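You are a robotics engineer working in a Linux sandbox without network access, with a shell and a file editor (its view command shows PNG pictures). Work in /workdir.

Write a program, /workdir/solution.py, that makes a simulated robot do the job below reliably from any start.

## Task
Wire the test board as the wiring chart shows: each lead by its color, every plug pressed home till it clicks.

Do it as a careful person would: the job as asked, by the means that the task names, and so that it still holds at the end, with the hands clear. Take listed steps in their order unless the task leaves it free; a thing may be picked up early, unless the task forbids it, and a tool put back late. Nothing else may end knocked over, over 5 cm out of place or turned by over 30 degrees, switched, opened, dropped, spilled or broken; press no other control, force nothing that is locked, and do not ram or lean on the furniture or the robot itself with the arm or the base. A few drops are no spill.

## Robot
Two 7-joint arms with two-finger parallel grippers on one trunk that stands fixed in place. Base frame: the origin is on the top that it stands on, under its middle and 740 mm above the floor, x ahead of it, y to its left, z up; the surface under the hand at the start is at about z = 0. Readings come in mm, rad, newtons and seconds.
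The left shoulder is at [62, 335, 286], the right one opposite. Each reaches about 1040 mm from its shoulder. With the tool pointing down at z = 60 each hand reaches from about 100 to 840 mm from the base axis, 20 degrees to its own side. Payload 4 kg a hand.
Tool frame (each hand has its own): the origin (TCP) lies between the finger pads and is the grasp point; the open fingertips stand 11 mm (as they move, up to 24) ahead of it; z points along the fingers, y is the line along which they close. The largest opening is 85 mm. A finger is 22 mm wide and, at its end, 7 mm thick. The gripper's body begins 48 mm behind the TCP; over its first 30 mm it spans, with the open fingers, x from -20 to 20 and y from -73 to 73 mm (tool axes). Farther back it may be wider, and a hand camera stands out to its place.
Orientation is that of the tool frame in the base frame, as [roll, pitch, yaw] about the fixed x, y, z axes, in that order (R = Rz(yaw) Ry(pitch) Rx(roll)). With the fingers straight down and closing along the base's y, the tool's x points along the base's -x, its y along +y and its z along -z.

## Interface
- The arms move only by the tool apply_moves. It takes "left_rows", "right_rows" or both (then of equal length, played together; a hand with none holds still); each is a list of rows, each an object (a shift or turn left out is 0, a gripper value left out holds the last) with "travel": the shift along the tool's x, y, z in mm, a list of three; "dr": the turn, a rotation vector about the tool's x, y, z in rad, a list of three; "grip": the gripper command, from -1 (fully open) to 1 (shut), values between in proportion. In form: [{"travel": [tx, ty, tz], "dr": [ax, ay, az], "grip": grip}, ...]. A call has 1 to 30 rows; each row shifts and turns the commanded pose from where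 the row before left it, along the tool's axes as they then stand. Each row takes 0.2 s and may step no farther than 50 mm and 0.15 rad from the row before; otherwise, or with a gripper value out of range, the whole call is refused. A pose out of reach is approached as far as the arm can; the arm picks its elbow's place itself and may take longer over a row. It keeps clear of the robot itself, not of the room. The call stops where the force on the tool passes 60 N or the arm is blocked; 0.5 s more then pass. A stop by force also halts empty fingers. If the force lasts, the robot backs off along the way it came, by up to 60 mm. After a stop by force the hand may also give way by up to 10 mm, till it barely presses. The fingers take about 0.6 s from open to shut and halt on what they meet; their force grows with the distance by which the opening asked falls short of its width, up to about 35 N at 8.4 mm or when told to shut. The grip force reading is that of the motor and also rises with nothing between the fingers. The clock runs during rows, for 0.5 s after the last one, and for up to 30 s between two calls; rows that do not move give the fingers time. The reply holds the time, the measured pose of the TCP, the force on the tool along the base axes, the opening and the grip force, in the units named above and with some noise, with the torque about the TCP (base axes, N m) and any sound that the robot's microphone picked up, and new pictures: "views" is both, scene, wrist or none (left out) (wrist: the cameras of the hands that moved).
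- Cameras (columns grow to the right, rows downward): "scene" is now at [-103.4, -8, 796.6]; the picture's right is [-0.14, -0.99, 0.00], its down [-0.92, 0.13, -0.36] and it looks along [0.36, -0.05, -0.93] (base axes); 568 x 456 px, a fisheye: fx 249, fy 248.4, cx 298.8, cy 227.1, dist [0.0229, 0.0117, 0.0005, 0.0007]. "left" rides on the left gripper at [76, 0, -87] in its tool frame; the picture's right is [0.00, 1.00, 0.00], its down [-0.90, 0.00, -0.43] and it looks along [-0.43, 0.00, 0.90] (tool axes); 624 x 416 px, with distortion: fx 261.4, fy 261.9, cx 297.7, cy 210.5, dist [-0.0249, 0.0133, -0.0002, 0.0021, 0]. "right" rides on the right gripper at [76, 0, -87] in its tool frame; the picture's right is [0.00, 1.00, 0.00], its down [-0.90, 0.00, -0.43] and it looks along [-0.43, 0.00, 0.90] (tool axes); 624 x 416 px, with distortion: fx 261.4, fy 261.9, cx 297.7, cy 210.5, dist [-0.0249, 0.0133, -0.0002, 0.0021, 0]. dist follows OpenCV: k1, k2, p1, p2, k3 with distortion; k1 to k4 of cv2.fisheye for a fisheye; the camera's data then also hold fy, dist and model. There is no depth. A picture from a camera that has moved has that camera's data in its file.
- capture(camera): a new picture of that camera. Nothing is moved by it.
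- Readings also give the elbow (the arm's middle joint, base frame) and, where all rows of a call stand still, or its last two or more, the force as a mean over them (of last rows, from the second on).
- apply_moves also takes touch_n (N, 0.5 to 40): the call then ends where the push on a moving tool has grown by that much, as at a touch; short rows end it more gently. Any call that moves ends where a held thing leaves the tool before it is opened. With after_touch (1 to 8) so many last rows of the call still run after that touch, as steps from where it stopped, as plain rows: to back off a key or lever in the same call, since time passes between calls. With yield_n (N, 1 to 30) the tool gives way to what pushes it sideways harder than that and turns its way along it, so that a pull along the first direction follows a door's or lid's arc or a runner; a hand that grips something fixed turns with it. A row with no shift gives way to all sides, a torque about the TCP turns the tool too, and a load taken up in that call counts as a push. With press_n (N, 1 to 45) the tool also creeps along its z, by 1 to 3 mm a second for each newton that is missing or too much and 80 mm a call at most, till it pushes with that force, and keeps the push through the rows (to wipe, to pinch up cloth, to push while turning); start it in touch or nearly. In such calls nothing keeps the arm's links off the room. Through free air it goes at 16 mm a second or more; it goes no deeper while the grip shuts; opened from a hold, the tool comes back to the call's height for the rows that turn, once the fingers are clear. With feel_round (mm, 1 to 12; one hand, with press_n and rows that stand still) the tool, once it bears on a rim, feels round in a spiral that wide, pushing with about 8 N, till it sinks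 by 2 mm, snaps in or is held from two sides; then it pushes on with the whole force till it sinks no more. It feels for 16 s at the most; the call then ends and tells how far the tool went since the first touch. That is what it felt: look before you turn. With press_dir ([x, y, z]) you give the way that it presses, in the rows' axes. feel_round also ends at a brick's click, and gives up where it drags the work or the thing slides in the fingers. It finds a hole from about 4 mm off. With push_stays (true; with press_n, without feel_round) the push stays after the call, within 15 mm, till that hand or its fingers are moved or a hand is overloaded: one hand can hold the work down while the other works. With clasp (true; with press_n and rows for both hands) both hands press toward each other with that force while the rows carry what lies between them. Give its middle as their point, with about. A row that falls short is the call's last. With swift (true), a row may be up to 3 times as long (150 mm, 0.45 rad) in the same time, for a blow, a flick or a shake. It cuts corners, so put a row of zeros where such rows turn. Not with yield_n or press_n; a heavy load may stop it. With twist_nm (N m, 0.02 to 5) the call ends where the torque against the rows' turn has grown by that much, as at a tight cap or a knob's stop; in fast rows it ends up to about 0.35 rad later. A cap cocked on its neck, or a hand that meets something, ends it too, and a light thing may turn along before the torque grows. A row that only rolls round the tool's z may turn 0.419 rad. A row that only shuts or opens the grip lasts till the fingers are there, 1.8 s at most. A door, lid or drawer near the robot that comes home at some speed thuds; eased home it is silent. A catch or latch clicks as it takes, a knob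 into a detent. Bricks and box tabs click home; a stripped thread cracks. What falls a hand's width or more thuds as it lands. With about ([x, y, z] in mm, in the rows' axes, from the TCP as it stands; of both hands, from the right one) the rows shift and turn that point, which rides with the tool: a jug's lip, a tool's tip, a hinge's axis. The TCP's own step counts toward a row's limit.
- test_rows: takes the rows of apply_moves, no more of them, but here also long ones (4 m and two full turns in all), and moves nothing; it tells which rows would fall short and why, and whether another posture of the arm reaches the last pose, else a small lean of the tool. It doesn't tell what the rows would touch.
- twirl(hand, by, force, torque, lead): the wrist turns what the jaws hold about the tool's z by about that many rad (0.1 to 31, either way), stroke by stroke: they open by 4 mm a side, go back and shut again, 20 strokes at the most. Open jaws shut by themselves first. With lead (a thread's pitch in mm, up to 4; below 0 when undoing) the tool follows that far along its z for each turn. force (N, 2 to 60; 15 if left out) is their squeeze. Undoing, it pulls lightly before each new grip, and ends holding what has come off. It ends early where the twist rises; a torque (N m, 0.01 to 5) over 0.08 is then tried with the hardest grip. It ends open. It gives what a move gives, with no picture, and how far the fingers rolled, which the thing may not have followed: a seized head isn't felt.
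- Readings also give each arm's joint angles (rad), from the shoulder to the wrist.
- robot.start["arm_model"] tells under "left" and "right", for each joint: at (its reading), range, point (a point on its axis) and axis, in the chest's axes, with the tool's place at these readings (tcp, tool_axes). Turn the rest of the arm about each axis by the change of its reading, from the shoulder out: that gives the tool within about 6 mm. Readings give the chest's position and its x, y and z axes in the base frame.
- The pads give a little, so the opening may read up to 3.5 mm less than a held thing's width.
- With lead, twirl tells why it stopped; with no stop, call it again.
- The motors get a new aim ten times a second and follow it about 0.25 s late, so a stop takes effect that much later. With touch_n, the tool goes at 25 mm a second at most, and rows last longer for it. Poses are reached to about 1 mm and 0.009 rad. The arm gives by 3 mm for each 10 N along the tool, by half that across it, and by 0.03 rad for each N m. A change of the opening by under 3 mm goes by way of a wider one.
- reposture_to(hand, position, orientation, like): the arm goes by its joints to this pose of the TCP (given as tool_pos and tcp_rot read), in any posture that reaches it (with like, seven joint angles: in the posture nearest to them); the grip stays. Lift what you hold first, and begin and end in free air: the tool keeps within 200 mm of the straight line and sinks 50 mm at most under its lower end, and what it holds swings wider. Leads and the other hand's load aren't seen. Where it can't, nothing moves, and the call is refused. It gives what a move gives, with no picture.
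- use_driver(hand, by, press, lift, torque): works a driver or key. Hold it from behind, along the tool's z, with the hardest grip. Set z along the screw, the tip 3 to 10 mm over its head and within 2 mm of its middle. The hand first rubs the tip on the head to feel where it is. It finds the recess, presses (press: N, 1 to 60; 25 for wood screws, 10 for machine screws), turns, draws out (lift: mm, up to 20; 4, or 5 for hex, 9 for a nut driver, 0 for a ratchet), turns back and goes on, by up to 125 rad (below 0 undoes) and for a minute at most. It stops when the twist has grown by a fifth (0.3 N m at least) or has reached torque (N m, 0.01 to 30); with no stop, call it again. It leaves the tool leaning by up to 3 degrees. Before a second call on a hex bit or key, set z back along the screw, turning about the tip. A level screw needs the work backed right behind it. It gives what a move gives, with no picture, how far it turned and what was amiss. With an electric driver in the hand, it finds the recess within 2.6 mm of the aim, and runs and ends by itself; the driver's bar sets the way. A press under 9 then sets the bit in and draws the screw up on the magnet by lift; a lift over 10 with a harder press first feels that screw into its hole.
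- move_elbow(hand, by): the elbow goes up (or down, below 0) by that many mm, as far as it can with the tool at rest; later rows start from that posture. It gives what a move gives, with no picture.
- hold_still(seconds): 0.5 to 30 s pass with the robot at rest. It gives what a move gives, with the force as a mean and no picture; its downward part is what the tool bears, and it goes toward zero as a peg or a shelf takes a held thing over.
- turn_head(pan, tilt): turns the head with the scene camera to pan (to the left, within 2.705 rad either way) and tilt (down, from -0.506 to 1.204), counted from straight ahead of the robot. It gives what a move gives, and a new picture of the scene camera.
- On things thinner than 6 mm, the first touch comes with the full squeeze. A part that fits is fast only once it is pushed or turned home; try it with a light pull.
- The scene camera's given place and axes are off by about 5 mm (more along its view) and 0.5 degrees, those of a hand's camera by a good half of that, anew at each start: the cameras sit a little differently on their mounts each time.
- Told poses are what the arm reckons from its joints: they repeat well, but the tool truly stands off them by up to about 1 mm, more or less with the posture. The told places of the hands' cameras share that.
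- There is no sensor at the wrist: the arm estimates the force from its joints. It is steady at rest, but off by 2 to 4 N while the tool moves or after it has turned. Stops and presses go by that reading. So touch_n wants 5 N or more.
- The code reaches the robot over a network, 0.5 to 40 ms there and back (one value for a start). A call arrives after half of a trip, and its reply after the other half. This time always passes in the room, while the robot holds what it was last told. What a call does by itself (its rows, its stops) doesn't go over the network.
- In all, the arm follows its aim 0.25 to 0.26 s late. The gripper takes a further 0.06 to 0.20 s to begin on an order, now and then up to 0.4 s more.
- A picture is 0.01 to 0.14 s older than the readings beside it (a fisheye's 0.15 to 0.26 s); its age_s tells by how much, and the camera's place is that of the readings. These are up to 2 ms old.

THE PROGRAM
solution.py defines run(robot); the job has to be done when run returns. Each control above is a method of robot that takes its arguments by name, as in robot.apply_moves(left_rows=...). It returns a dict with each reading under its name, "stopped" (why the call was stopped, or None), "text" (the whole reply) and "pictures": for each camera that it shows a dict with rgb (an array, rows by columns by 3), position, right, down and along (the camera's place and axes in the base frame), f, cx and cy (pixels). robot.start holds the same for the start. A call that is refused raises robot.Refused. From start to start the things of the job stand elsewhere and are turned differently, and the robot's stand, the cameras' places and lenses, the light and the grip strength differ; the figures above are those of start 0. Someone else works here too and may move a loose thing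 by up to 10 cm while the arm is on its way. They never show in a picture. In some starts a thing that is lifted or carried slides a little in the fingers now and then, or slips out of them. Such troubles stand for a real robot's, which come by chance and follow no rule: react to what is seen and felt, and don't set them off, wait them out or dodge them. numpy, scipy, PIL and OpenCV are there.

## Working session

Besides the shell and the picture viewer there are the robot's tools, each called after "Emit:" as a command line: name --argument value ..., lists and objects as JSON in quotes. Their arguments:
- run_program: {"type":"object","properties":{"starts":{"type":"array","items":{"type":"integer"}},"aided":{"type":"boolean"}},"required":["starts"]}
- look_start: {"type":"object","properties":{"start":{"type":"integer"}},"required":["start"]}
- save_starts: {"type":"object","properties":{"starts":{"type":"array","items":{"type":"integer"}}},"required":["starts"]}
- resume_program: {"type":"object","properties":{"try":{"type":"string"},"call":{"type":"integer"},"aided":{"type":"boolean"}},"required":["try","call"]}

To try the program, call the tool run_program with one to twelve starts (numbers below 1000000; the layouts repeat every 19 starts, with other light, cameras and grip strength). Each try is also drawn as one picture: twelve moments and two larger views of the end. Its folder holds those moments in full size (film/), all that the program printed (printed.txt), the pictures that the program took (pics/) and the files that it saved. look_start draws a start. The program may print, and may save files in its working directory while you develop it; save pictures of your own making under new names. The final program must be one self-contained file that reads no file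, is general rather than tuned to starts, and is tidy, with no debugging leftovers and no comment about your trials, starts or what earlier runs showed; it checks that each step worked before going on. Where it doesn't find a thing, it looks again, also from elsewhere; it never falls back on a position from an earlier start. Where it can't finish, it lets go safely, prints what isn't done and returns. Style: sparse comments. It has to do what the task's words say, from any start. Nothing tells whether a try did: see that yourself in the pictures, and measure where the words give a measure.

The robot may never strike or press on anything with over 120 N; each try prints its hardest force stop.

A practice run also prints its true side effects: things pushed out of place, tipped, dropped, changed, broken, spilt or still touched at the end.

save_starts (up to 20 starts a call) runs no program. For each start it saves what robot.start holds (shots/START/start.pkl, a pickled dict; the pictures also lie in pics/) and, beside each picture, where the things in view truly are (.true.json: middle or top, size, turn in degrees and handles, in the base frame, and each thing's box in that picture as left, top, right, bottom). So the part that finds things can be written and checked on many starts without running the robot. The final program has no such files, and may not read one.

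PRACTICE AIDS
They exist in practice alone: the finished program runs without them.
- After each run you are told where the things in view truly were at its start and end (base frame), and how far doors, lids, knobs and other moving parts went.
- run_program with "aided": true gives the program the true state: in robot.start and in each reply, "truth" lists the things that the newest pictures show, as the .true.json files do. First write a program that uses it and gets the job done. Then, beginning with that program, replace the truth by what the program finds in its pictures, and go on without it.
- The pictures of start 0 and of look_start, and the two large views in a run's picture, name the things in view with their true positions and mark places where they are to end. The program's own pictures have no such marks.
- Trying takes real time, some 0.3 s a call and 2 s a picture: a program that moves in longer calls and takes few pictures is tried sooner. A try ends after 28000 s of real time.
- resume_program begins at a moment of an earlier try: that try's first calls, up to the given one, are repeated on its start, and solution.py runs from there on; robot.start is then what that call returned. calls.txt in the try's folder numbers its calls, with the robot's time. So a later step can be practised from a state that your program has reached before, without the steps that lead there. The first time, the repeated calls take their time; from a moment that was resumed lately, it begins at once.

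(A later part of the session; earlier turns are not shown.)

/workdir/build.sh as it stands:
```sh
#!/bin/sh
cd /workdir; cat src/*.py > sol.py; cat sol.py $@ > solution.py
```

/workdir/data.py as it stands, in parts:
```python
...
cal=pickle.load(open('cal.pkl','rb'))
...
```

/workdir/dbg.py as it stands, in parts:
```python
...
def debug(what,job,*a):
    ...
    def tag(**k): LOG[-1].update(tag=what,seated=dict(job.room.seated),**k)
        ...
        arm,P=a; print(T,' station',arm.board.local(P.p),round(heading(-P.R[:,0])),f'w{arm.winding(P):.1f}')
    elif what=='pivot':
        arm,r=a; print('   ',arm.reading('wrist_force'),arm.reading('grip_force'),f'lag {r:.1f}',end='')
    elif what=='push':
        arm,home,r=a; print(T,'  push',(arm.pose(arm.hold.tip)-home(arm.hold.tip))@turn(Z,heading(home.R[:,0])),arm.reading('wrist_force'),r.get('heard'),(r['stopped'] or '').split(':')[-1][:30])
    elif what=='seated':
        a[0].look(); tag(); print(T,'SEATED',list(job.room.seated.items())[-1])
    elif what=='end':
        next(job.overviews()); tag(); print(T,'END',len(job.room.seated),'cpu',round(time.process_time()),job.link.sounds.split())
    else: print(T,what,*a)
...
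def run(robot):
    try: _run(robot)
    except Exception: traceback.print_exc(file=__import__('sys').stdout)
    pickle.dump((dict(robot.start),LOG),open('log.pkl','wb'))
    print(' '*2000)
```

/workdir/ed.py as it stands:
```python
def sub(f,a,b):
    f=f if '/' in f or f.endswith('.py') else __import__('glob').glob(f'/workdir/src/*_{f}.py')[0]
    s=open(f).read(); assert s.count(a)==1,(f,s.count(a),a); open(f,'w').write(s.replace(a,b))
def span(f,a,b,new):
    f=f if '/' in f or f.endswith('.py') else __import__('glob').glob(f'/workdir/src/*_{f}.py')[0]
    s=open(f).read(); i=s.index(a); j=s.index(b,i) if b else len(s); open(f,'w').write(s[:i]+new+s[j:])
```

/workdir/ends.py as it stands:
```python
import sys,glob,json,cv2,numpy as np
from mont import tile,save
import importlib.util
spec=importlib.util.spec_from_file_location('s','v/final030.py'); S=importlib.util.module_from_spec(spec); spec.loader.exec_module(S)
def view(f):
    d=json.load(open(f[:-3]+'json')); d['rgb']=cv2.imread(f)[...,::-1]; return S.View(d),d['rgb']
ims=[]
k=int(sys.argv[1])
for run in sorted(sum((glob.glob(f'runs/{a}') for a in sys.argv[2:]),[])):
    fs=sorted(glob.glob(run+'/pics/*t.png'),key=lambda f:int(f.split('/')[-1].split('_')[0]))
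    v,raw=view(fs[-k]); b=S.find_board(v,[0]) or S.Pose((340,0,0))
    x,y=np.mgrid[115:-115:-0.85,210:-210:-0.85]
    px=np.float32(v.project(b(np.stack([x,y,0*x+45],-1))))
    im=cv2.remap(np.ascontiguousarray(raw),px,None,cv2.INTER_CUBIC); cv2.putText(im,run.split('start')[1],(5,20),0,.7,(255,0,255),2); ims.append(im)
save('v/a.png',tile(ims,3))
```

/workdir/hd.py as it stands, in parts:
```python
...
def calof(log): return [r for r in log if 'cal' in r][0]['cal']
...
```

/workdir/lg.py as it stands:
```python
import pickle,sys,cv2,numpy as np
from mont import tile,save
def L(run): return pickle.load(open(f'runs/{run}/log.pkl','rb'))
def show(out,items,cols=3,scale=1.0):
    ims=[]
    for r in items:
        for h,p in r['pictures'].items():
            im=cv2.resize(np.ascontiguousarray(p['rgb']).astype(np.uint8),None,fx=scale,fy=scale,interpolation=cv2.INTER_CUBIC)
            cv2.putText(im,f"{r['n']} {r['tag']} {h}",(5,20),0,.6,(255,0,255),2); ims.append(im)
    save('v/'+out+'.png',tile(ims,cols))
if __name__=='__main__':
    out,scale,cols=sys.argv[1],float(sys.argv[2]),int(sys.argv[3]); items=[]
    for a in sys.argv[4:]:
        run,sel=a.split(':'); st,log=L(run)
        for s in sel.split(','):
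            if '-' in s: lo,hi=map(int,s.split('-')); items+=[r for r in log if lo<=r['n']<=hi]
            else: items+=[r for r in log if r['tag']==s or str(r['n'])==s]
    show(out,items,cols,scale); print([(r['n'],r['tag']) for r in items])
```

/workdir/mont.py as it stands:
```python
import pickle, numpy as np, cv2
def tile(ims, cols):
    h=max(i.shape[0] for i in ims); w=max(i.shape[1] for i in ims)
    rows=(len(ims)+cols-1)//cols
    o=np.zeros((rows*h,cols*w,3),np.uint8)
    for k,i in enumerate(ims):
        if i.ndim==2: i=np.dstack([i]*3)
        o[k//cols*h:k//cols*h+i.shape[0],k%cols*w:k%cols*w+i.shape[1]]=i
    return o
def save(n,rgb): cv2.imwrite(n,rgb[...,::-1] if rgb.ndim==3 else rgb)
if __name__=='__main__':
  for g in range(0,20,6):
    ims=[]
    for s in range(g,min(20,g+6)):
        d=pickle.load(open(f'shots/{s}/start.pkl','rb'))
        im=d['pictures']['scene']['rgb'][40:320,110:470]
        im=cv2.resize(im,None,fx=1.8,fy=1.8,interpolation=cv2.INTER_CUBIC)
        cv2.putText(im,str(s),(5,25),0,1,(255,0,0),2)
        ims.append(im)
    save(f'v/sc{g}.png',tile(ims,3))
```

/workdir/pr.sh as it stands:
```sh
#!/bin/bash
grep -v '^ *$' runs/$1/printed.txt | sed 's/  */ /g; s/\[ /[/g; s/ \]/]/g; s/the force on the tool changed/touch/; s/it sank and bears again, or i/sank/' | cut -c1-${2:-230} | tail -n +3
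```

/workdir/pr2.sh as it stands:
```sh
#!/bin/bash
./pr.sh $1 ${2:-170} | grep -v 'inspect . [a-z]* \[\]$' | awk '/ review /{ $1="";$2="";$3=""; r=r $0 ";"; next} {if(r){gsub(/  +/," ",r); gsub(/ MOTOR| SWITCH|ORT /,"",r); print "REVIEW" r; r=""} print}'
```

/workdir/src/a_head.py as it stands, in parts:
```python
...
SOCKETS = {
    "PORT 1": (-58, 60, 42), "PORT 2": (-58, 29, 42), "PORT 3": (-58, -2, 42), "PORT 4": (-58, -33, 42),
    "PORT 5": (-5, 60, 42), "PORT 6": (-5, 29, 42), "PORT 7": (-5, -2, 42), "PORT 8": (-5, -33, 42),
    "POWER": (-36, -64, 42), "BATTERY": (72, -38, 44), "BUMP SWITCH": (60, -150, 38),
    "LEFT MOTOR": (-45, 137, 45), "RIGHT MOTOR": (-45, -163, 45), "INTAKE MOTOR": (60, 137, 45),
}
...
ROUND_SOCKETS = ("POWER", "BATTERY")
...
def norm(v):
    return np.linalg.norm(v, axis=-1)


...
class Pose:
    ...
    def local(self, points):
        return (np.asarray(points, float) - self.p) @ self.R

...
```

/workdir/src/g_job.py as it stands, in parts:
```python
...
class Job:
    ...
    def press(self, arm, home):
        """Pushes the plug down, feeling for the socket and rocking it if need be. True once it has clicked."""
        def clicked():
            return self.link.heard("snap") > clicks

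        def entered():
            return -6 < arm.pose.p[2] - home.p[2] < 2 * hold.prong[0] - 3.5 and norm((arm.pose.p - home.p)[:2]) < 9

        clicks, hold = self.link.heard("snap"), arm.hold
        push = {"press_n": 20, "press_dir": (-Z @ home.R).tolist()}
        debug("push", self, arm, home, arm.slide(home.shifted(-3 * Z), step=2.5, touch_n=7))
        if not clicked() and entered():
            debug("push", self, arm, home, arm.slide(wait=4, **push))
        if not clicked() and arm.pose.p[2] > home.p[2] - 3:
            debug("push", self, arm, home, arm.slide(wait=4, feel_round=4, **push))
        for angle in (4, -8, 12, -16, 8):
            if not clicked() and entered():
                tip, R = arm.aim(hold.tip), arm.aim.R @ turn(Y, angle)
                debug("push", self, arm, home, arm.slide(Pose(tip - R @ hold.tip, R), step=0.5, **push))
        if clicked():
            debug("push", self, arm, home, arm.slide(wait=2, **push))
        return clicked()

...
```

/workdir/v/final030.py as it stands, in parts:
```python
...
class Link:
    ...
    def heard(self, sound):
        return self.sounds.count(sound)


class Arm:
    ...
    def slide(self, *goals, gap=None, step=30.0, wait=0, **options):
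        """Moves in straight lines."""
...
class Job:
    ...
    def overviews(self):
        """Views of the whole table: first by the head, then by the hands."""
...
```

```bash
cd /workdir && ls runs/031_start200 runs/031_start200/film runs/031_start200/pics | tr '\n' ' '; cat runs/031_start200/calls.txt | tail -23 | tr '\n' ';'; python3 - <<'E'
import cv2,glob,numpy as np
from mont import tile,save
fs=[sorted(glob.glob('runs/030_start200/film/*'))[-1]]+sorted(glob.glob('runs/031_start200/film/*'))[:11]
ims=[]
for f in fs:
    im=cv2.imread(f); im=cv2.resize(im[160:270,225:385],None,fx=2.3,fy=2.3,interpolation=cv2.INTER_CUBIC); cv2.putText(im,f[5:8]+' '+f.split('/')[-1],(5,20),0,.6,(255,0,255),2); ims.append(im)
save('v/a.png',tile(ims,4))
E
cat > t32.py <<'E'
from hd import *
import glob
for run in sorted(glob.glob('runs/'+sys.argv[1]+'*')):
    run=run[5:]; st,log=L(run); cal=calof(log); B=Pose(*cal['left'][:2]); H={}
    for r in log:
        for t in r.get('truth',[]):
            if t['name'].endswith(' plug') and abs(t['tilt'])<25:
                for name,at in SOCKETS.items():
                    d=B.local(t['centre'])-at
                    if norm(d[:2])<6 and d[2]<22:
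                        h=H.setdefault(name,[]); v=(int(t['centre'][2]-at[2]-12),int(t['tilt']))
                        if not h or h[-1][1][0]!=v[0]: h.append((r['n'],v))
    print(run[9:],' | '.join(n[:2]+n[-1]+' '+' '.join(f'{v[0]}/{v[1]}' +(f'@{k}' if i else '') for i,(k,v) in enumerate(h)) for n,h in H.items() if n in ROUND_SOCKETS or max(v[0] for _,v in h)>-1))
E
python3 t32.py 029; python3 t32.py 028
```

```text
runs/031_start200: calls.txt film film.png pics printed.txt solution.py  runs/031_start200/film: 00_0s.png 01_34s.png 02_61s.png 03_130s.png 04_186s.png 05_238s.png 06_331s.png 07_411s.png 08_568s.png 09_781s.png 10_876s.png 11_1000s.png  runs/031_start200/pics: 547_right.json 547_right.png 550_right.json 550_right.png 485 961.6 s apply_moves;486 963.5 s apply_moves;487 966.1 s reposture_to;488 968.4 s reposture_to;489 970.8 s reposture_to;490 971.9 s apply_moves;491 973.2 s apply_moves;492 974.9 s apply_moves;493 976.6 s apply_moves;494 977.4 s apply_moves;495 979.1 s apply_moves;496 985.6 s apply_moves;497 987.5 s apply_moves;498 988.6 s apply_moves;499 989.8 s apply_moves;500 990.9 s apply_moves;501 992.0 s apply_moves;502 993.1 s apply_moves;503 994.2 s apply_moves;504 995.3 s apply_moves;505 996.4 s apply_moves;506 997.5 s apply_moves;507 999.7 s apply_moves;104 POR 0/1 | BAY 0/1
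27 POR 0/1 1/2@353 | BAY 0/2
41 POR 0/1 | BAY 0/0
42 LER 0/5 | POR 0/0 | BAY 1/3
69 POR 0/2 | BAY 2/4
77 POR 1/2 | BAY 2/3
79 POR 1/2 | BAY 1/3
82 POR 1/3 | BAY 0/1
85 POR 1/3 | BAY 1/1
91 POR 0/1 | BAY 0/1
94 POR 0/1 | BAY 1/2
98 POR 1/2 | BAY 0/0
117 POR 1/2 | BAY 2/5
27 POR 1/2 | BAY 1/3
29 POR 1/2 | BAY 1/2
39 POR 0/1 | BAY 1/2
41 BUH -1/1 1/4@437 | PO2 -1/0 1/5@608 | POR 1/2 | BAY 1/3
42 BAY 0/2
47 POR 0/1 | BAY 0/0
50 POR 0/1 | BAY 3/5
63 POR 0/0 | BAY 1/2
69 POR 0/0 | BAY 0/1 | LER -1/2 1/6@571 | PO2 0/4
91 POR 0/1 | BAY 0/0
94 POR 0/2 1/2@663 | BAY 0/1 1/3@920 | BUH -1/1 1/7@663 -1/1@712 | PO8 -1/0 2/6@1406
```

View /workdir/v/a.png

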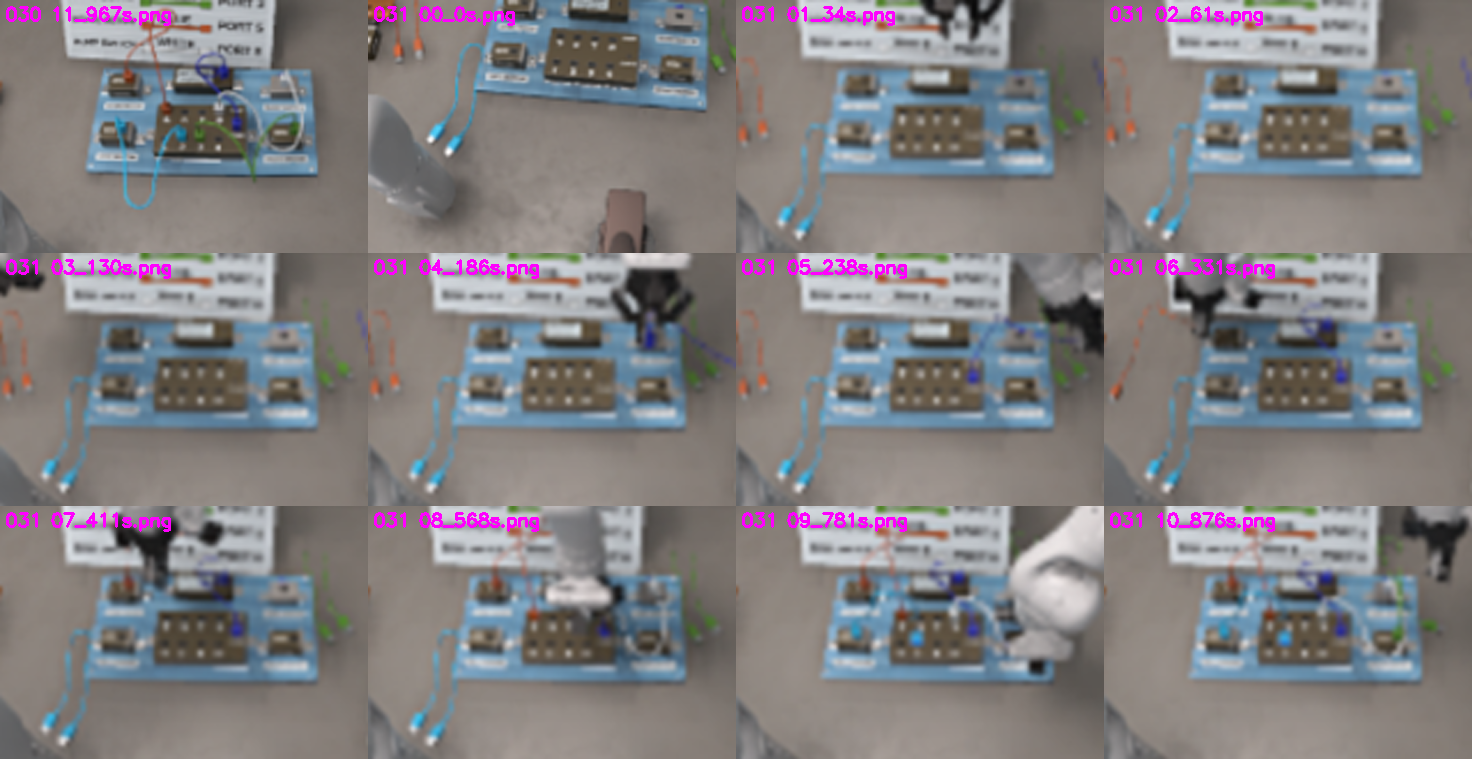

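```bash
cd /workdir && python3 - <<'E'
from hd import *
st,log=L('028_start50')
seen=set()
for r in log:
    for t in r.get('truth',[]):
        if t['name'] in('red plug','blue plug') and t['centre'][2]>50 and t['tilt']<8 and r['tag'] in('seated','end'):
            k=str(t['centre'])
            if k not in seen: seen.add(k); print(r['n'],{a:b for a,b in t.items() if a not in('box',)})
E
for r in 028_start50 029_start69 029_start77 029_start98 029_start41; do echo $r; ./pr2.sh $r | grep -B5 "SEATED ('BATTERY" | cut -c1-120 | head -6; done
```

```text
91 {'name': 'red plug', 'centre': [324.0, 16.0, 54.0], 'size': [16.0, 14.0, 44.0], 'yaw': -120.0, 'tilt': 1, 'foot_top_z': [33.0, 76.0]}
132 {'name': 'red plug', 'centre': [431.0, 41.0, 59.0], 'size': [16.0, 14.0, 44.0], 'yaw': 119.0, 'tilt': 5, 'foot_top_z': [36.0, 82.0]}
174 {'name': 'blue plug', 'centre': [421.0, 217.0, 56.0], 'size': [16.0, 14.0, 47.0], 'yaw': 90.0, 'tilt': 2, 'foot_top_z': [32.0, 80.0]}
213 {'name': 'blue plug', 'centre': [420.0, 217.0, 56.0], 'size': [16.0, 14.0, 47.0], 'yaw': 90.0, 'tilt': 1, 'foot_top_z': [32.0, 80.0]}
213 {'name': 'blue plug', 'centre': [355.0, 140.0, 53.0], 'size': [16.0, 14.0, 47.0], 'yaw': 90.0, 'tilt': 0, 'foot_top_z': [29.0, 76.0]}
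028_start50
[257 #121] held gap 14.0 [-6.4 0. 19.8] 10.0 tilt 0 true [-7. 0.4 17.7] 2 121.0
[260 #123] push [-0.1 -0.3 3.6] [-0.1 0.3 0.5] None touch
[262 #124] push [-0.3 -0.1 0.4] [-5.2 -4.9 18.1] None 
[270 #125] push [-0. 0.2 -0.3] [-0.1 -1.1 1.5] snap sank
[271 #126] push [-0. 0.4 -0.7] [-4.1 -7.3 18.5] None 
[278 #131] SEATED ('BATTERY', 'red')
029_start69
[292 #132] push [-1.3 0.2 2.2] [-2.1 -8.2 11.2] None 
[293 #133] push [-0.7 0.2 0.3] [-4.5 -10.9 20.5] None 
[296 #134] push [-2.1 0.3 1.2] [-4. -7. 18.9] None 
[300 #135] push [-1. 0.3 0.1] [-5. -11.7 23.] snap 
[301 #136] push [-1. 0.3 0.] [-4.9 -11. 22.] None 
[310 #142] SEATED ('BATTERY', 'red')
029_start77
[325 #144] held gap 14.0 [-10.8 0. 20.6] 20.0 tilt 5 true [-8.2 -0.1 15.9] 1 90.0
[327 #146] held gap 14.0 [-10. 0. 19.1] 17.5 tilt 2 true [-8.1 -0.4 16.4] 6 90.0
[333 #149] push [-2.3 0.8 3.1] [0.3 1.7 -1.1] None touch
[334 #150] push [-2.7 1. -1.3] [-1.4 0.6 19.9] snap 
[336 #151] push [-2.7 1.1 -1.3] [-1.2 1.1 20.] None 
[345 #157] SEATED ('BATTERY', 'red')
029_start98
[970 #496] held gap 14.1 [-6.7 0. 18.8] 7.5 tilt 10 true [-6.4 -0.5 18.1] 9 -90.0
[973 #498] held gap 14.1 [-7.1 0. 18.8] 7.5 tilt 0 true [-6.2 0.1 19.1] 1 -90.0
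[976 #500] push [-1.1 -1.7 4.8] [3. 1.1 -2.] None touch
[977 #501] push [-1.2 -1.5 -0.2] [-1.3 -3.8 20.1] snap 
[978 #502] push [-1.2 -1.5 -0.2] [-1.2 -3.9 20.2] None 
[987 #508] SEATED ('BATTERY', 'red')
029_start41
[984 #501] held gap 16.0 [-6.7 0. 21.6] 12.5 tilt 0 true [-7.7 0.3 20.2] 1 179.0
[987 #503] held gap 16.0 [-7.1 0. 21.6] 12.5 tilt 0 true [-7.6 0.4 20.5] 1 179.0
[990 #505] push [1.2 0.1 3.2] [0.5 0.9 -1.] None touch
[991 #506] push [1. 0.1 -1.8] [-4.6 -2.6 20.] snap 
[992 #507] push [1. 0.1 -1.9] [-4.6 -2.6 20.] None 
[1001 #513] SEATED ('BATTERY', 'red')
```

```bash
cd /workdir && sed -n '133,138p' runs/029_start69/calls.txt | tr '\n' ';'; cat > e8_head.py <<'E'
import numpy as np
from scipy.spatial.transform import Rotation as Ro
np.set_printoptions(precision=1,suppress=True,linewidth=200)
def run(robot):
    h=min(('left','right'),key=lambda h:robot.start[h+'_tool_pos'][2])
    S=dict(robot.start)
    def R(): return Ro.from_euler('xyz',S[h+'_tcp_rot']).as_matrix()
    def mv(tag,rows,**k):
        r=robot.apply_moves(**{h+'_rows':rows},views='wrist',**k); S.update(r); p=np.array(r[h+'_tool_pos'])
        t=min((t for t in r['truth'] if t['name'].endswith('plug')),key=lambda t:np.linalg.norm(p-t['centre']),default=None)
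        print(tag,p,np.degrees(r[h+'_tcp_rot']),r[h+'_finger_gap'],np.array(r[h+'_wrist_force']),r.get('heard'),t and (t['centre'],t['tilt'],t['foot_top_z']))
    def push(n=20): return dict(press_n=n,press_dir=(-R()[2]).tolist())
    def g(gap): return {'grip':1-gap/42.5}
    mv('now',[{}])
E
cat e8_head.py > solution.py; cat >> solution.py <<'E'
    mv('35N',[{}]*6,**push(35))
    mv('open',[g(23),{},{}])
    mv('shut',[g(0),{},{},{}])
    mv('20N',[{}]*6,**push(20))
    mv('open',[g(23),{},{}])
    mv('shut',[g(0),{},{},{}])
    try: mv('20N yield',[{}]*12,yield_n=2,**push(20))
    except robot.Refused as e: print(e)
    mv('open',[g(23),{},{}])
E
```

```text
133 293.4 s apply_moves;134 296.1 s apply_moves;135 300.0 s apply_moves;136 301.1 s apply_moves;137 302.9 s apply_moves;138 304.0 s apply_moves;
```

Emit:
resume_program --try "029_start69" --call 136 --aided true

```text
start 69: the program ran to its end; ended at 317 s after 9 calls; force stops 0; side effects: wire red lead is still touched; picture: runs/032_start69/film.png
truly, at the start (base frame, mm): red lead middle [291.0, -208.0, 3.0]; red plug middle [177.0, -206.0, 7.0], turned -80.0 degrees; red plug middle [184.0, -248.0, 7.0], turned -80.0 degrees; yellow lead middle [237.0, 213.0, 13.0]; yellow plug middle [161.0, 286.0, 7.0], turned -119.0 degrees; yellow plug middle [141.0, 249.0, 7.0], turned -119.0 degrees; green lead middle [514.0, -171.0, 3.0]; green plug middle [401.0, -151.0, 7.0], turned -90.0 degrees; green plug middle [401.0, -193.0, 7.0], turned -90.0 degrees; blue lead middle [359.0, 356.0, 3.0]; blue plug middle [244.0, 352.0, 7.0], turned -78.0 degrees; blue plug middle [253.0, 311.0, 7.0], turned -78.0 degrees; white lead middle [326.0, -357.0, 3.0]; white plug middle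 [224.0, -304.0, 7.0], turned -107.0 degrees; white plug middle [212.0, -344.0, 7.0], turned -107.0 degrees; wiring chart middle [598.0, 129.0, 133.0], turned -95.0 degrees
truly, at the end (base frame, mm): red lead middle [417.0, 30.0, 67.0]; red plug middle [324.0, 16.0, 54.0], turned -119.0 degrees; red plug middle [432.0, 44.0, 57.0], turned 87.0 degrees; yellow lead middle [237.0, 213.0, 13.0]; yellow plug middle [161.0, 286.0, 7.0], turned -119.0 degrees; yellow plug middle [141.0, 249.0, 7.0], turned -119.0 degrees; green lead middle [514.0, -171.0, 3.0]; green plug middle [401.0, -151.0, 7.0], turned -90.0 degrees; green plug middle [401.0, -193.0, 7.0], turned -90.0 degrees; blue lead middle [359.0, 356.0, 3.0]; blue plug middle [244.0, 352.0, 7.0], turned -78.0 degrees; blue plug middle [253.0, 311.0, 7.0], turned -78.0 degrees; white lead middle [326.0, -357.0, 3.0]; white plug middle [224.0, -304.0, 7.0], turned -107.0 degrees; white plug middle [212.0, -344.0, 7.0], turned -107.0 degrees; wiring chart middle [598.0, 129.0, 133.0], turned -95.0 degrees
now [431.5  36.5  73.9] [-179.9    7.2  -94.1] 14.0 [ -5.  -10.9  21.8] None ([432.0, 46.0, 58.0], 11, [35.0, 80.0])
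35N [431.6  36.4  73.7] [-179.9    7.5  -94.1] 14.0 [ -8.8 -14.7  35.3] None ([432.0, 46.0, 57.0], 11, [35.0, 80.0])
open [431.7  36.7  75. ] [-179.8    7.4  -94. ] 22.7 [ 0.3 -0.4  3.7] None ([432.0, 44.0, 58.0], 7, [36.0, 81.0])
shut [431.7  36.7  75.3] [-179.7    7.5  -93.9] 14.0 [-1.8 -0.7  4.7] None ([432.0, 44.0, 58.0], 6, [36.0, 81.0])
20N [431.8  36.3  74.2] [-179.7    7.7  -93.8] 14.0 [-3.9 -5.3 20.1] None ([432.0, 44.0, 57.0], 6, [35.0, 80.0])
open [431.9  36.4  75.1] [-179.6    7.5  -93.8] 23.2 [0.6 0.4 2.8] None ([432.0, 44.0, 57.0], 6, [35.0, 80.0])
shut [431.5  36.6  74.9] [-179.5    7.5  -93.7] 14.0 [ 0.1 -0.5  3.4] None ([432.0, 44.0, 57.0], 5, [35.0, 80.0])
20N yield [431.9  35.9  74.2] [179.5   8.5 -93.4] 14.0 [-0.7 -1.8 20.5] None ([432.0, 44.0, 57.0], 4, [34.0, 79.0])
open [431.7  35.9  74.6] [179.6   8.4 -93.3] 23.2 [-0.2  0.4  0.8] None ([432.0, 44.0, 57.0], 4, [35.0, 79.0])
```

```bash
cd /workdir && cp v/final030.py solution.py
```

```text
(no output)
```

```bash
cd /workdir && cat e8_head.py > solution.py; cat >> solution.py <<'E'
    mv('open',[g(19),{}])
    mv('shut',[g(0),{},{}])
    mv('20N yield',[{}]*6,yield_n=2,**push(20))
    z0=S[h+'_tool_pos'][2]
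    for d in (3,4.5,6,7.5,9):
        for _ in range(2):
            up=(R()[2]*(z0+d-S[h+'_tool_pos'][2])/4).tolist()
            r=robot.apply_moves(**{h+'_rows':[{'travel':up}]*4}); S.update(r)
            if r.get('heard'): print(r['heard'])
        mv(f'pulled {d}',[{}])
        mv('20N',[{}]*6,**push(20))
    mv('open',[g(23),{},{}])
E
```

```text
(no output)
```

Emit:
resume_program --try "029_start69" --call 136 --aided true

```text
start 69: the program ran to its end; ended at 334 s after 25 calls; force stops 0; side effects: wire red lead is still touched; picture: runs/033_start69/film.png
truly, at the start (base frame, mm): red lead middle [291.0, -208.0, 3.0]; red plug middle [177.0, -206.0, 7.0], turned -80.0 degrees; red plug middle [184.0, -248.0, 7.0], turned -80.0 degrees; yellow lead middle [237.0, 213.0, 13.0]; yellow plug middle [161.0, 286.0, 7.0], turned -119.0 degrees; yellow plug middle [141.0, 249.0, 7.0], turned -119.0 degrees; green lead middle [514.0, -171.0, 3.0]; green plug middle [401.0, -151.0, 7.0], turned -90.0 degrees; green plug middle [401.0, -193.0, 7.0], turned -90.0 degrees; blue lead middle [359.0, 356.0, 3.0]; blue plug middle [244.0, 352.0, 7.0], turned -78.0 degrees; blue plug middle [253.0, 311.0, 7.0], turned -78.0 degrees; white lead middle [326.0, -357.0, 3.0]; white plug middle [224.0, -304.0, 7.0], turned -107.0 degrees; white plug middle [212.0, -344.0, 7.0], turned -107.0 degrees; wiring chart middle [598.0, 129.0, 133.0], turned -95.0 degrees
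truly, at the end (base frame, mm): red lead middle [417.0, 30.0, 67.0]; red plug middle [324.0, 16.0, 54.0], turned -119.0 degrees; red plug middle [432.0, 44.0, 57.0], turned 86.0 degrees; yellow lead middle [237.0, 213.0, 13.0]; yellow plug middle [161.0, 286.0, 7.0], turned -119.0 degrees; yellow plug middle [141.0, 249.0, 7.0], turned -119.0 degrees; green lead middle [514.0, -171.0, 3.0]; blue lead middle [359.0, 356.0, 3.0]; blue plug middle [244.0, 352.0, 7.0], turned -78.0 degrees; blue plug middle [253.0, 311.0, 7.0], turned -78.0 degrees; white lead middle [326.0, -357.0, 3.0]; white plug middle [224.0, -304.0, 7.0], turned -107.0 degrees; white plug middle [212.0, -344.0, 7.0], turned -107.0 degrees; wiring chart middle [598.0, 129.0, 133.0], turned -95.0 degrees; green gear middle [240.0, 650.0, 6.0], turned 46.0 degrees; red gear middle [240.0, 555.0, 6.0], turned 97.0 degrees
now [431.5  36.5  73.9] [-179.9    7.2  -94.1] 14.0 [ -5.  -10.9  21.8] None ([432.0, 46.0, 58.0], 11, [35.0, 80.0])
open [431.6  36.6  75.4] [-179.7    7.3  -94.1] 18.9 [-0.7 -0.6  2.9] None ([432.0, 44.0, 58.0], 7, [35.0, 80.0])
shut [431.8  36.6  75.5] [-179.7    7.4  -94. ] 14.0 [-1.7 -0.9  4.8] None ([432.0, 44.0, 58.0], 7, [35.0, 80.0])
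20N yield [431.8  36.2  74.5] [-179.7    7.6  -93.5] 14.0 [-1.9 -1.6 18.6] None ([432.0, 44.0, 57.0], 6, [34.0, 80.0])
pulled 3 [431.7  36.2  74.4] [-179.6    7.7  -93.5] 14.0 [3.1 0.9 8.5] None ([432.0, 44.0, 57.0], 6, [34.0, 80.0])
20N [431.7  36.1  74.4] [-179.6    7.8  -93.5] 14.0 [-0.2 -1.7 19.3] None ([432.0, 44.0, 57.0], 6, [34.0, 79.0])
pulled 4.5 [431.6  36.1  74.4] [-179.5    7.8  -93.5] 14.0 [4.5 2.6 3.1] None ([432.0, 44.0, 57.0], 6, [35.0, 79.0])
20N [431.6  36.1  74.4] [-179.5    7.7  -93.5] 14.0 [-2.1 -2.1 21.1] None ([432.0, 44.0, 57.0], 6, [34.0, 79.0])
pulled 6 [431.5  36.2  74.5] [-179.4    7.6  -93.5] 14.0 [4.5 3.8 0.5] None ([432.0, 44.0, 57.0], 6, [35.0, 80.0])
20N [431.6  36.   74.3] [-179.5    8.   -93.5] 14.0 [-1.8 -2.3 21.7] None ([432.0, 44.0, 57.0], 6, [34.0, 79.0])
pulled 7.5 [431.3  36.4  74.9] [-179.3    7.3  -93.5] 14.0 [ 5.3  3.5 -5.7] None ([432.0, 44.0, 57.0], 6, [35.0, 80.0])
20N [431.5  36.2  74.4] [-179.4    7.6  -93.6] 14.0 [-2.  -3.8 21.4] None ([432.0, 44.0, 57.0], 6, [34.0, 79.0])
pulled 9 [431.   36.7  75.9] [-179.3    7.3  -93.6] 14.0 [ 6.8  4.8 -8.8] None ([432.0, 44.0, 58.0], 6, [36.0, 81.0])
20N [431.2  36.2  74.5] [-179.5    7.7  -93.6] 14.0 [-0.8 -4.  21.1] None ([432.0, 44.0, 57.0], 6, [34.0, 79.0])
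open [431.1  36.2  74.8] [-179.5    7.7  -93.6] 22.7 [0.9 0.6 0.8] None ([432.0, 44.0, 57.0], 6, [35.0, 80.0])
```

```bash
cd /workdir && cp v/final030.py solution.py
```

```text
(no output)
```

```bash
cd /workdir && cat e8_head.py > solution.py; cat >> solution.py <<'E'
    robot.apply_moves(**{h+'_rows':[g(19),{},g(0),{},{}]})
    mv('20N yield',[{}]*6,yield_n=2,**push(20))
    z0=S[h+'_tool_pos'][2]
    for d in (2,3,4,5,6):
        for _ in range(25):
            if S[h+'_tool_pos'][2]>z0+d-0.4: break
            r=robot.apply_moves(**{h+'_rows':[{'travel':(R()[2]*(3 if S[h+'_wrist_force'][2]>3 else 0.8)).tolist()}]}); S.update(r)
            if r.get('heard'): print(r['heard'])
        mv(f'pulled {d}',[{}])
        mv('20N',[{}]*6,**push(20))
    mv('open',[g(23),{},{}])
E
```

```text
(no output)
```

Emit:
resume_program --try "029_start69" --call 136 --aided true

```text
start 69: the program ran to its end; ended at 367 s after 79 calls; force stops 0; side effects: wire red lead is still touched; picture: runs/034_start69/film.png
truly, at the start (base frame, mm): red lead middle [291.0, -208.0, 3.0]; red plug middle [177.0, -206.0, 7.0], turned -80.0 degrees; red plug middle [184.0, -248.0, 7.0], turned -80.0 degrees; yellow lead middle [237.0, 213.0, 13.0]; yellow plug middle [161.0, 286.0, 7.0], turned -119.0 degrees; yellow plug middle [141.0, 249.0, 7.0], turned -119.0 degrees; green lead middle [514.0, -171.0, 3.0]; green plug middle [401.0, -151.0, 7.0], turned -90.0 degrees; green plug middle [401.0, -193.0, 7.0], turned -90.0 degrees; blue lead middle [359.0, 356.0, 3.0]; blue plug middle [244.0, 352.0, 7.0], turned -78.0 degrees; blue plug middle [253.0, 311.0, 7.0], turned -78.0 degrees; white lead middle [326.0, -357.0, 3.0]; white plug middle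 [224.0, -304.0, 7.0], turned -107.0 degrees; white plug middle [212.0, -344.0, 7.0], turned -107.0 degrees; wiring chart middle [598.0, 129.0, 133.0], turned -95.0 degrees
truly, at the end (base frame, mm): red lead middle [420.0, 31.0, 66.0]; red plug middle [324.0, 16.0, 54.0], turned -119.0 degrees; red plug middle [432.0, 44.0, 57.0], turned 86.0 degrees; yellow lead middle [237.0, 213.0, 13.0]; yellow plug middle [161.0, 286.0, 7.0], turned -119.0 degrees; yellow plug middle [141.0, 249.0, 7.0], turned -119.0 degrees; green lead middle [514.0, -171.0, 3.0]; blue lead middle [359.0, 356.0, 3.0]; blue plug middle [244.0, 352.0, 7.0], turned -78.0 degrees; blue plug middle [253.0, 311.0, 7.0], turned -78.0 degrees; white lead middle [326.0, -357.0, 3.0]; white plug middle [224.0, -304.0, 7.0], turned -107.0 degrees; white plug middle [212.0, -344.0, 7.0], turned -107.0 degrees; wiring chart middle [598.0, 129.0, 133.0], turned -95.0 degrees; green gear middle [240.0, 650.0, 6.0], turned 46.0 degrees; red gear middle [240.0, 555.0, 6.0], turned 97.0 degrees
now [431.5  36.5  73.9] [-179.9    7.2  -94.1] 14.0 [ -5.  -10.9  21.8] None ([432.0, 46.0, 58.0], 11, [35.0, 80.0])
20N yield [431.8  36.2  74.5] [-179.9    7.7  -93.5] 14.0 [-3.  -1.3 18.9] None ([432.0, 44.0, 57.0], 6, [34.0, 79.0])
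pulled 2 [431.7  36.4  76.5] [-180.     7.4  -93.5] 14.0 [ 5.8  6.3 -8.6] None ([432.0, 44.0, 59.0], 6, [37.0, 82.0])
20N [431.6  36.2  74.4] [179.9   7.6 -93.5] 14.0 [-2.7 -1.6 19.7] None ([432.0, 44.0, 57.0], 6, [35.0, 79.0])
pop
pulled 3 [431.5  36.4  83. ] [179.9   7.5 -93.5] 14.0 [ 1.9  3.9 -0.6] None ([432.0, 44.0, 65.0], 6, [43.0, 88.0])
20N [431.6  36.2  74.7] [179.8   7.7 -93.5] 14.0 [-1.3 -1.3 18.2] snap ([432.0, 44.0, 57.0], 6, [35.0, 80.0])
pulled 4 [431.3  36.4  82.5] [179.8   7.6 -93.5] 14.0 [ 3.   3.7 -2.3] pop ([432.0, 44.0, 65.0], 6, [43.0, 87.0])
20N [431.7  36.   74.3] [179.7   7.7 -93.5] 14.0 [-1.8 -1.3 18.9] snap ([432.0, 44.0, 57.0], 6, [35.0, 79.0])
pop
pulled 5 [431.4  36.1  83.3] [179.7   7.6 -93.6] 14.0 [ 2.7  3.4 -1.3] None ([432.0, 44.0, 66.0], 6, [43.0, 88.0])
20N [431.6  36.2  74.3] [179.7   7.7 -93.5] 14.0 [-1.8 -1.4 19. ] snap ([432.0, 44.0, 57.0], 5, [35.0, 79.0])
pop
pulled 6 [431.5  36.4  83.2] [179.7   7.5 -93.5] 14.0 [ 1.6  4.4 -1. ] None ([432.0, 44.0, 66.0], 6, [43.0, 88.0])
20N [431.6  36.   74.4] [179.8   7.7 -93.5] 14.0 [-2.5 -1.6 19.3] snap ([432.0, 44.0, 57.0], 5, [35.0, 79.0])
open [431.6  36.1  75.4] [-180.     7.7  -93.5] 22.7 [-0.2 -0.5  2.7] None ([432.0, 44.0, 57.0], 5, [35.0, 79.0])
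```

```bash
cd /workdir && cp v/final030.py solution.py
```

```text
(no output)
```

```bash
cd /workdir && python3 - <<'E'
from ed import *
sub('job','''            debug("push", self, arm, home, arm.slide(wait=2, **push))
''','''            arm.slide(gap=19, wait=1)  # a fresh grip lets a skewed plug right itself
            arm.slide(gap=0, wait=2)
            debug("push", self, arm, home, arm.slide(wait=5, yield_n=3, **push))
''')
sub('dbg.py',"print(' '*2000)","print('-'*700); print(SUM)")
sub('dbg.py',"LOG=[]\n","LOG=[]; SUM=[]\n")
sub('dbg.py',"next(job.overviews()); tag();","next(job.overviews()); tag(); SUM.extend([len(job.room.seated),job.proud,*(job.link.heard(s) for s in ('snap','pop','thud'))]);")
E
./pr2.sh 029_start27 | awk -F'#' '{n=$2+0; if(n)m=n} m>=445 && m<=505' | cut -c1-170 | grep -v 'review\| push\|station' | head -30;  python3 lg.py a 0.7 3 029_start27:275-279,446-476
```

```text
[861 #449] inspect r green ['0.99 [210. -178.9 7.9] h-32 [0. -0.1 1.]', '0.98 [225. -155.3 7.5] h-34 [-0. -0.1 1.]']
[861 #449] plans ['RIGHT MOTOR r 8.0 (46, 1.3) 26 cr4.6/22', 'RIGHT MOTOR r 5.9 (46, 1.3) 22 cr2.0/30']
([0.2 0. -0.3] 1.00)[866 #452] hover 0.00 [225.2 -155.2 7.2] h-33 [0. -0.1 1.] ([222.0, -155.0, 7.0], -33.0, 90)
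([-0.1 -0. 0.2] 1.00)[868 #453] hover 0.00 [225. -155.2 7.4] h-33 [0. -0. 1.] ([222.0, -155.0, 7.0], -33.0, 90)
[873 #457] narrowed [0.5 -0.1 5.]
The green lead: the fingers met something above the plug.
[893 #468] inspect r green ['0.98 [224.5 -155.6 7.2] h-32 [-0. 0. 1.]', '0.97 [208.8 -180.7 7.] h-32 [-0. 0. 1.]']
[893 #468] plans ['RIGHT MOTOR r 9.9 (30, 1.3) 32 cr3.7/30', 'RIGHT MOTOR r 5.6 (38, 1.3) 22 cr1.4/30']
([0.3 0.1 0.5] 1.00)[903 #472] hover 0.00 [209.1 -180.6 7.5] h-32 [-0. 0.1 1.] ([206.0, -180.0, 7.0], -33.0, 90)
([0. -0. -0.1] 1.00)[905 #473] hover 0.00 [209.2 -180.6 7.4] h-32 [-0. 0.1 1.] ([206.0, -180.0, 7.0], -33.0, 90)
[910 #477] narrowed [-0.5 -0.7 4.2]
The green lead: the fingers met something above the plug.
[925 #487] inspect r green ['0.99 [209. -180.3 7.5] h-34 [0. -0.1 1.]', '0.97 [225.5 -153. 7.] h-32 [0. -0. 1.]']
[925 #487] plans ['RIGHT MOTOR r 7.7 (22, 1.3) 22 cr0.8/20', 'RIGHT MOTOR r 6.6 (22, 1.3) 22 cr0.0/30', 'RIGHT MOTOR l 8.1 (22, 1.3) 22 cr0.8/20', 'RIGHT MOTOR l 7.3 (22,
([0.4 -0.1 -0.] 1.00)[932 #490] hover 0.00 [225.9 -153.2 6.9] h-32 [0. -0. 1.] ([223.0, -153.0, 7.0], -31.0, 90)
([-0.1 0. 0.1] 1.00)[934 #491] hover 0.00 [225.8 -153.1 7.] h-32 [0. -0. 1.] ([223.0, -153.0, 7.0], -31.0, 90)
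([-0. -0.1 0.] 0.97)[936 #493] hover 0.00 [225.8 -153.2 7.1] h-32 [-0. -0. 1.] ([223.0, -153.0, 7.0], -31.0, 90)
[944 #497] held gap 16.0 [0.1 0. 22.3] 67.5 tilt 90 true [2.1 -0.2 22.9] 90 -122.0
[(277, 'hover'), (278, 'hover'), (447, 'inspect'), (449, 'inspect'), (452, 'hover'), (453, 'hover'), (465, 'inspect'), (468, 'inspect'), (472, 'hover'), (473, 'hover')]
```

View /workdir/v/a.png

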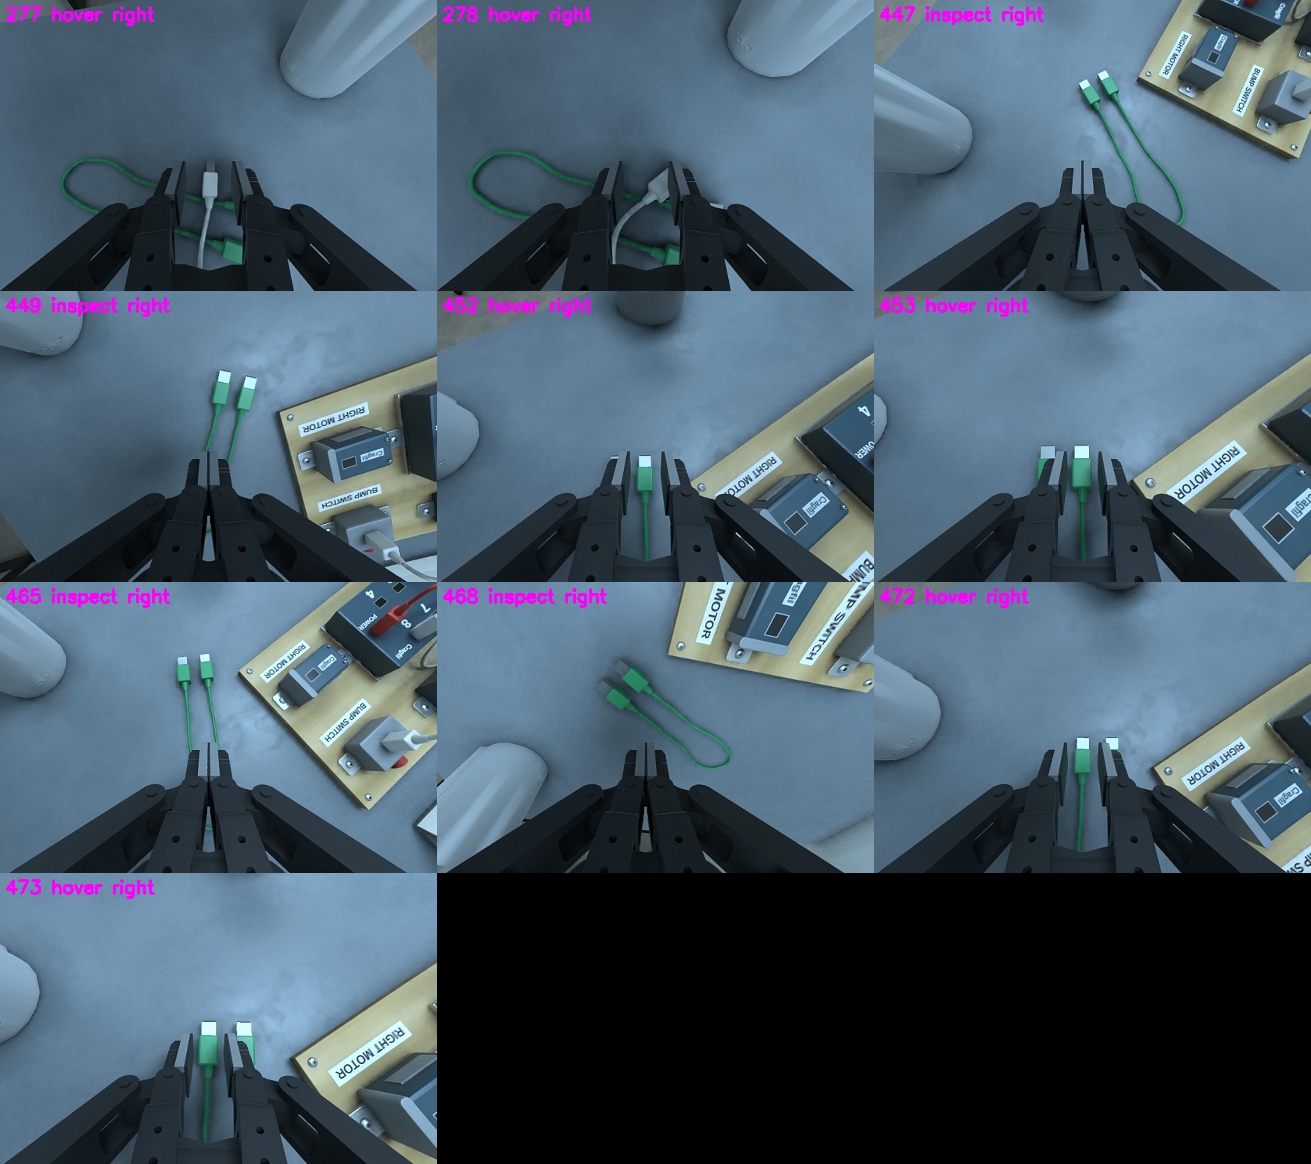

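```bash
cd /workdir && ./build.sh dbg.py && python3 -c "import solution" && cp -r src v/src035
```

```text
(no output)
```

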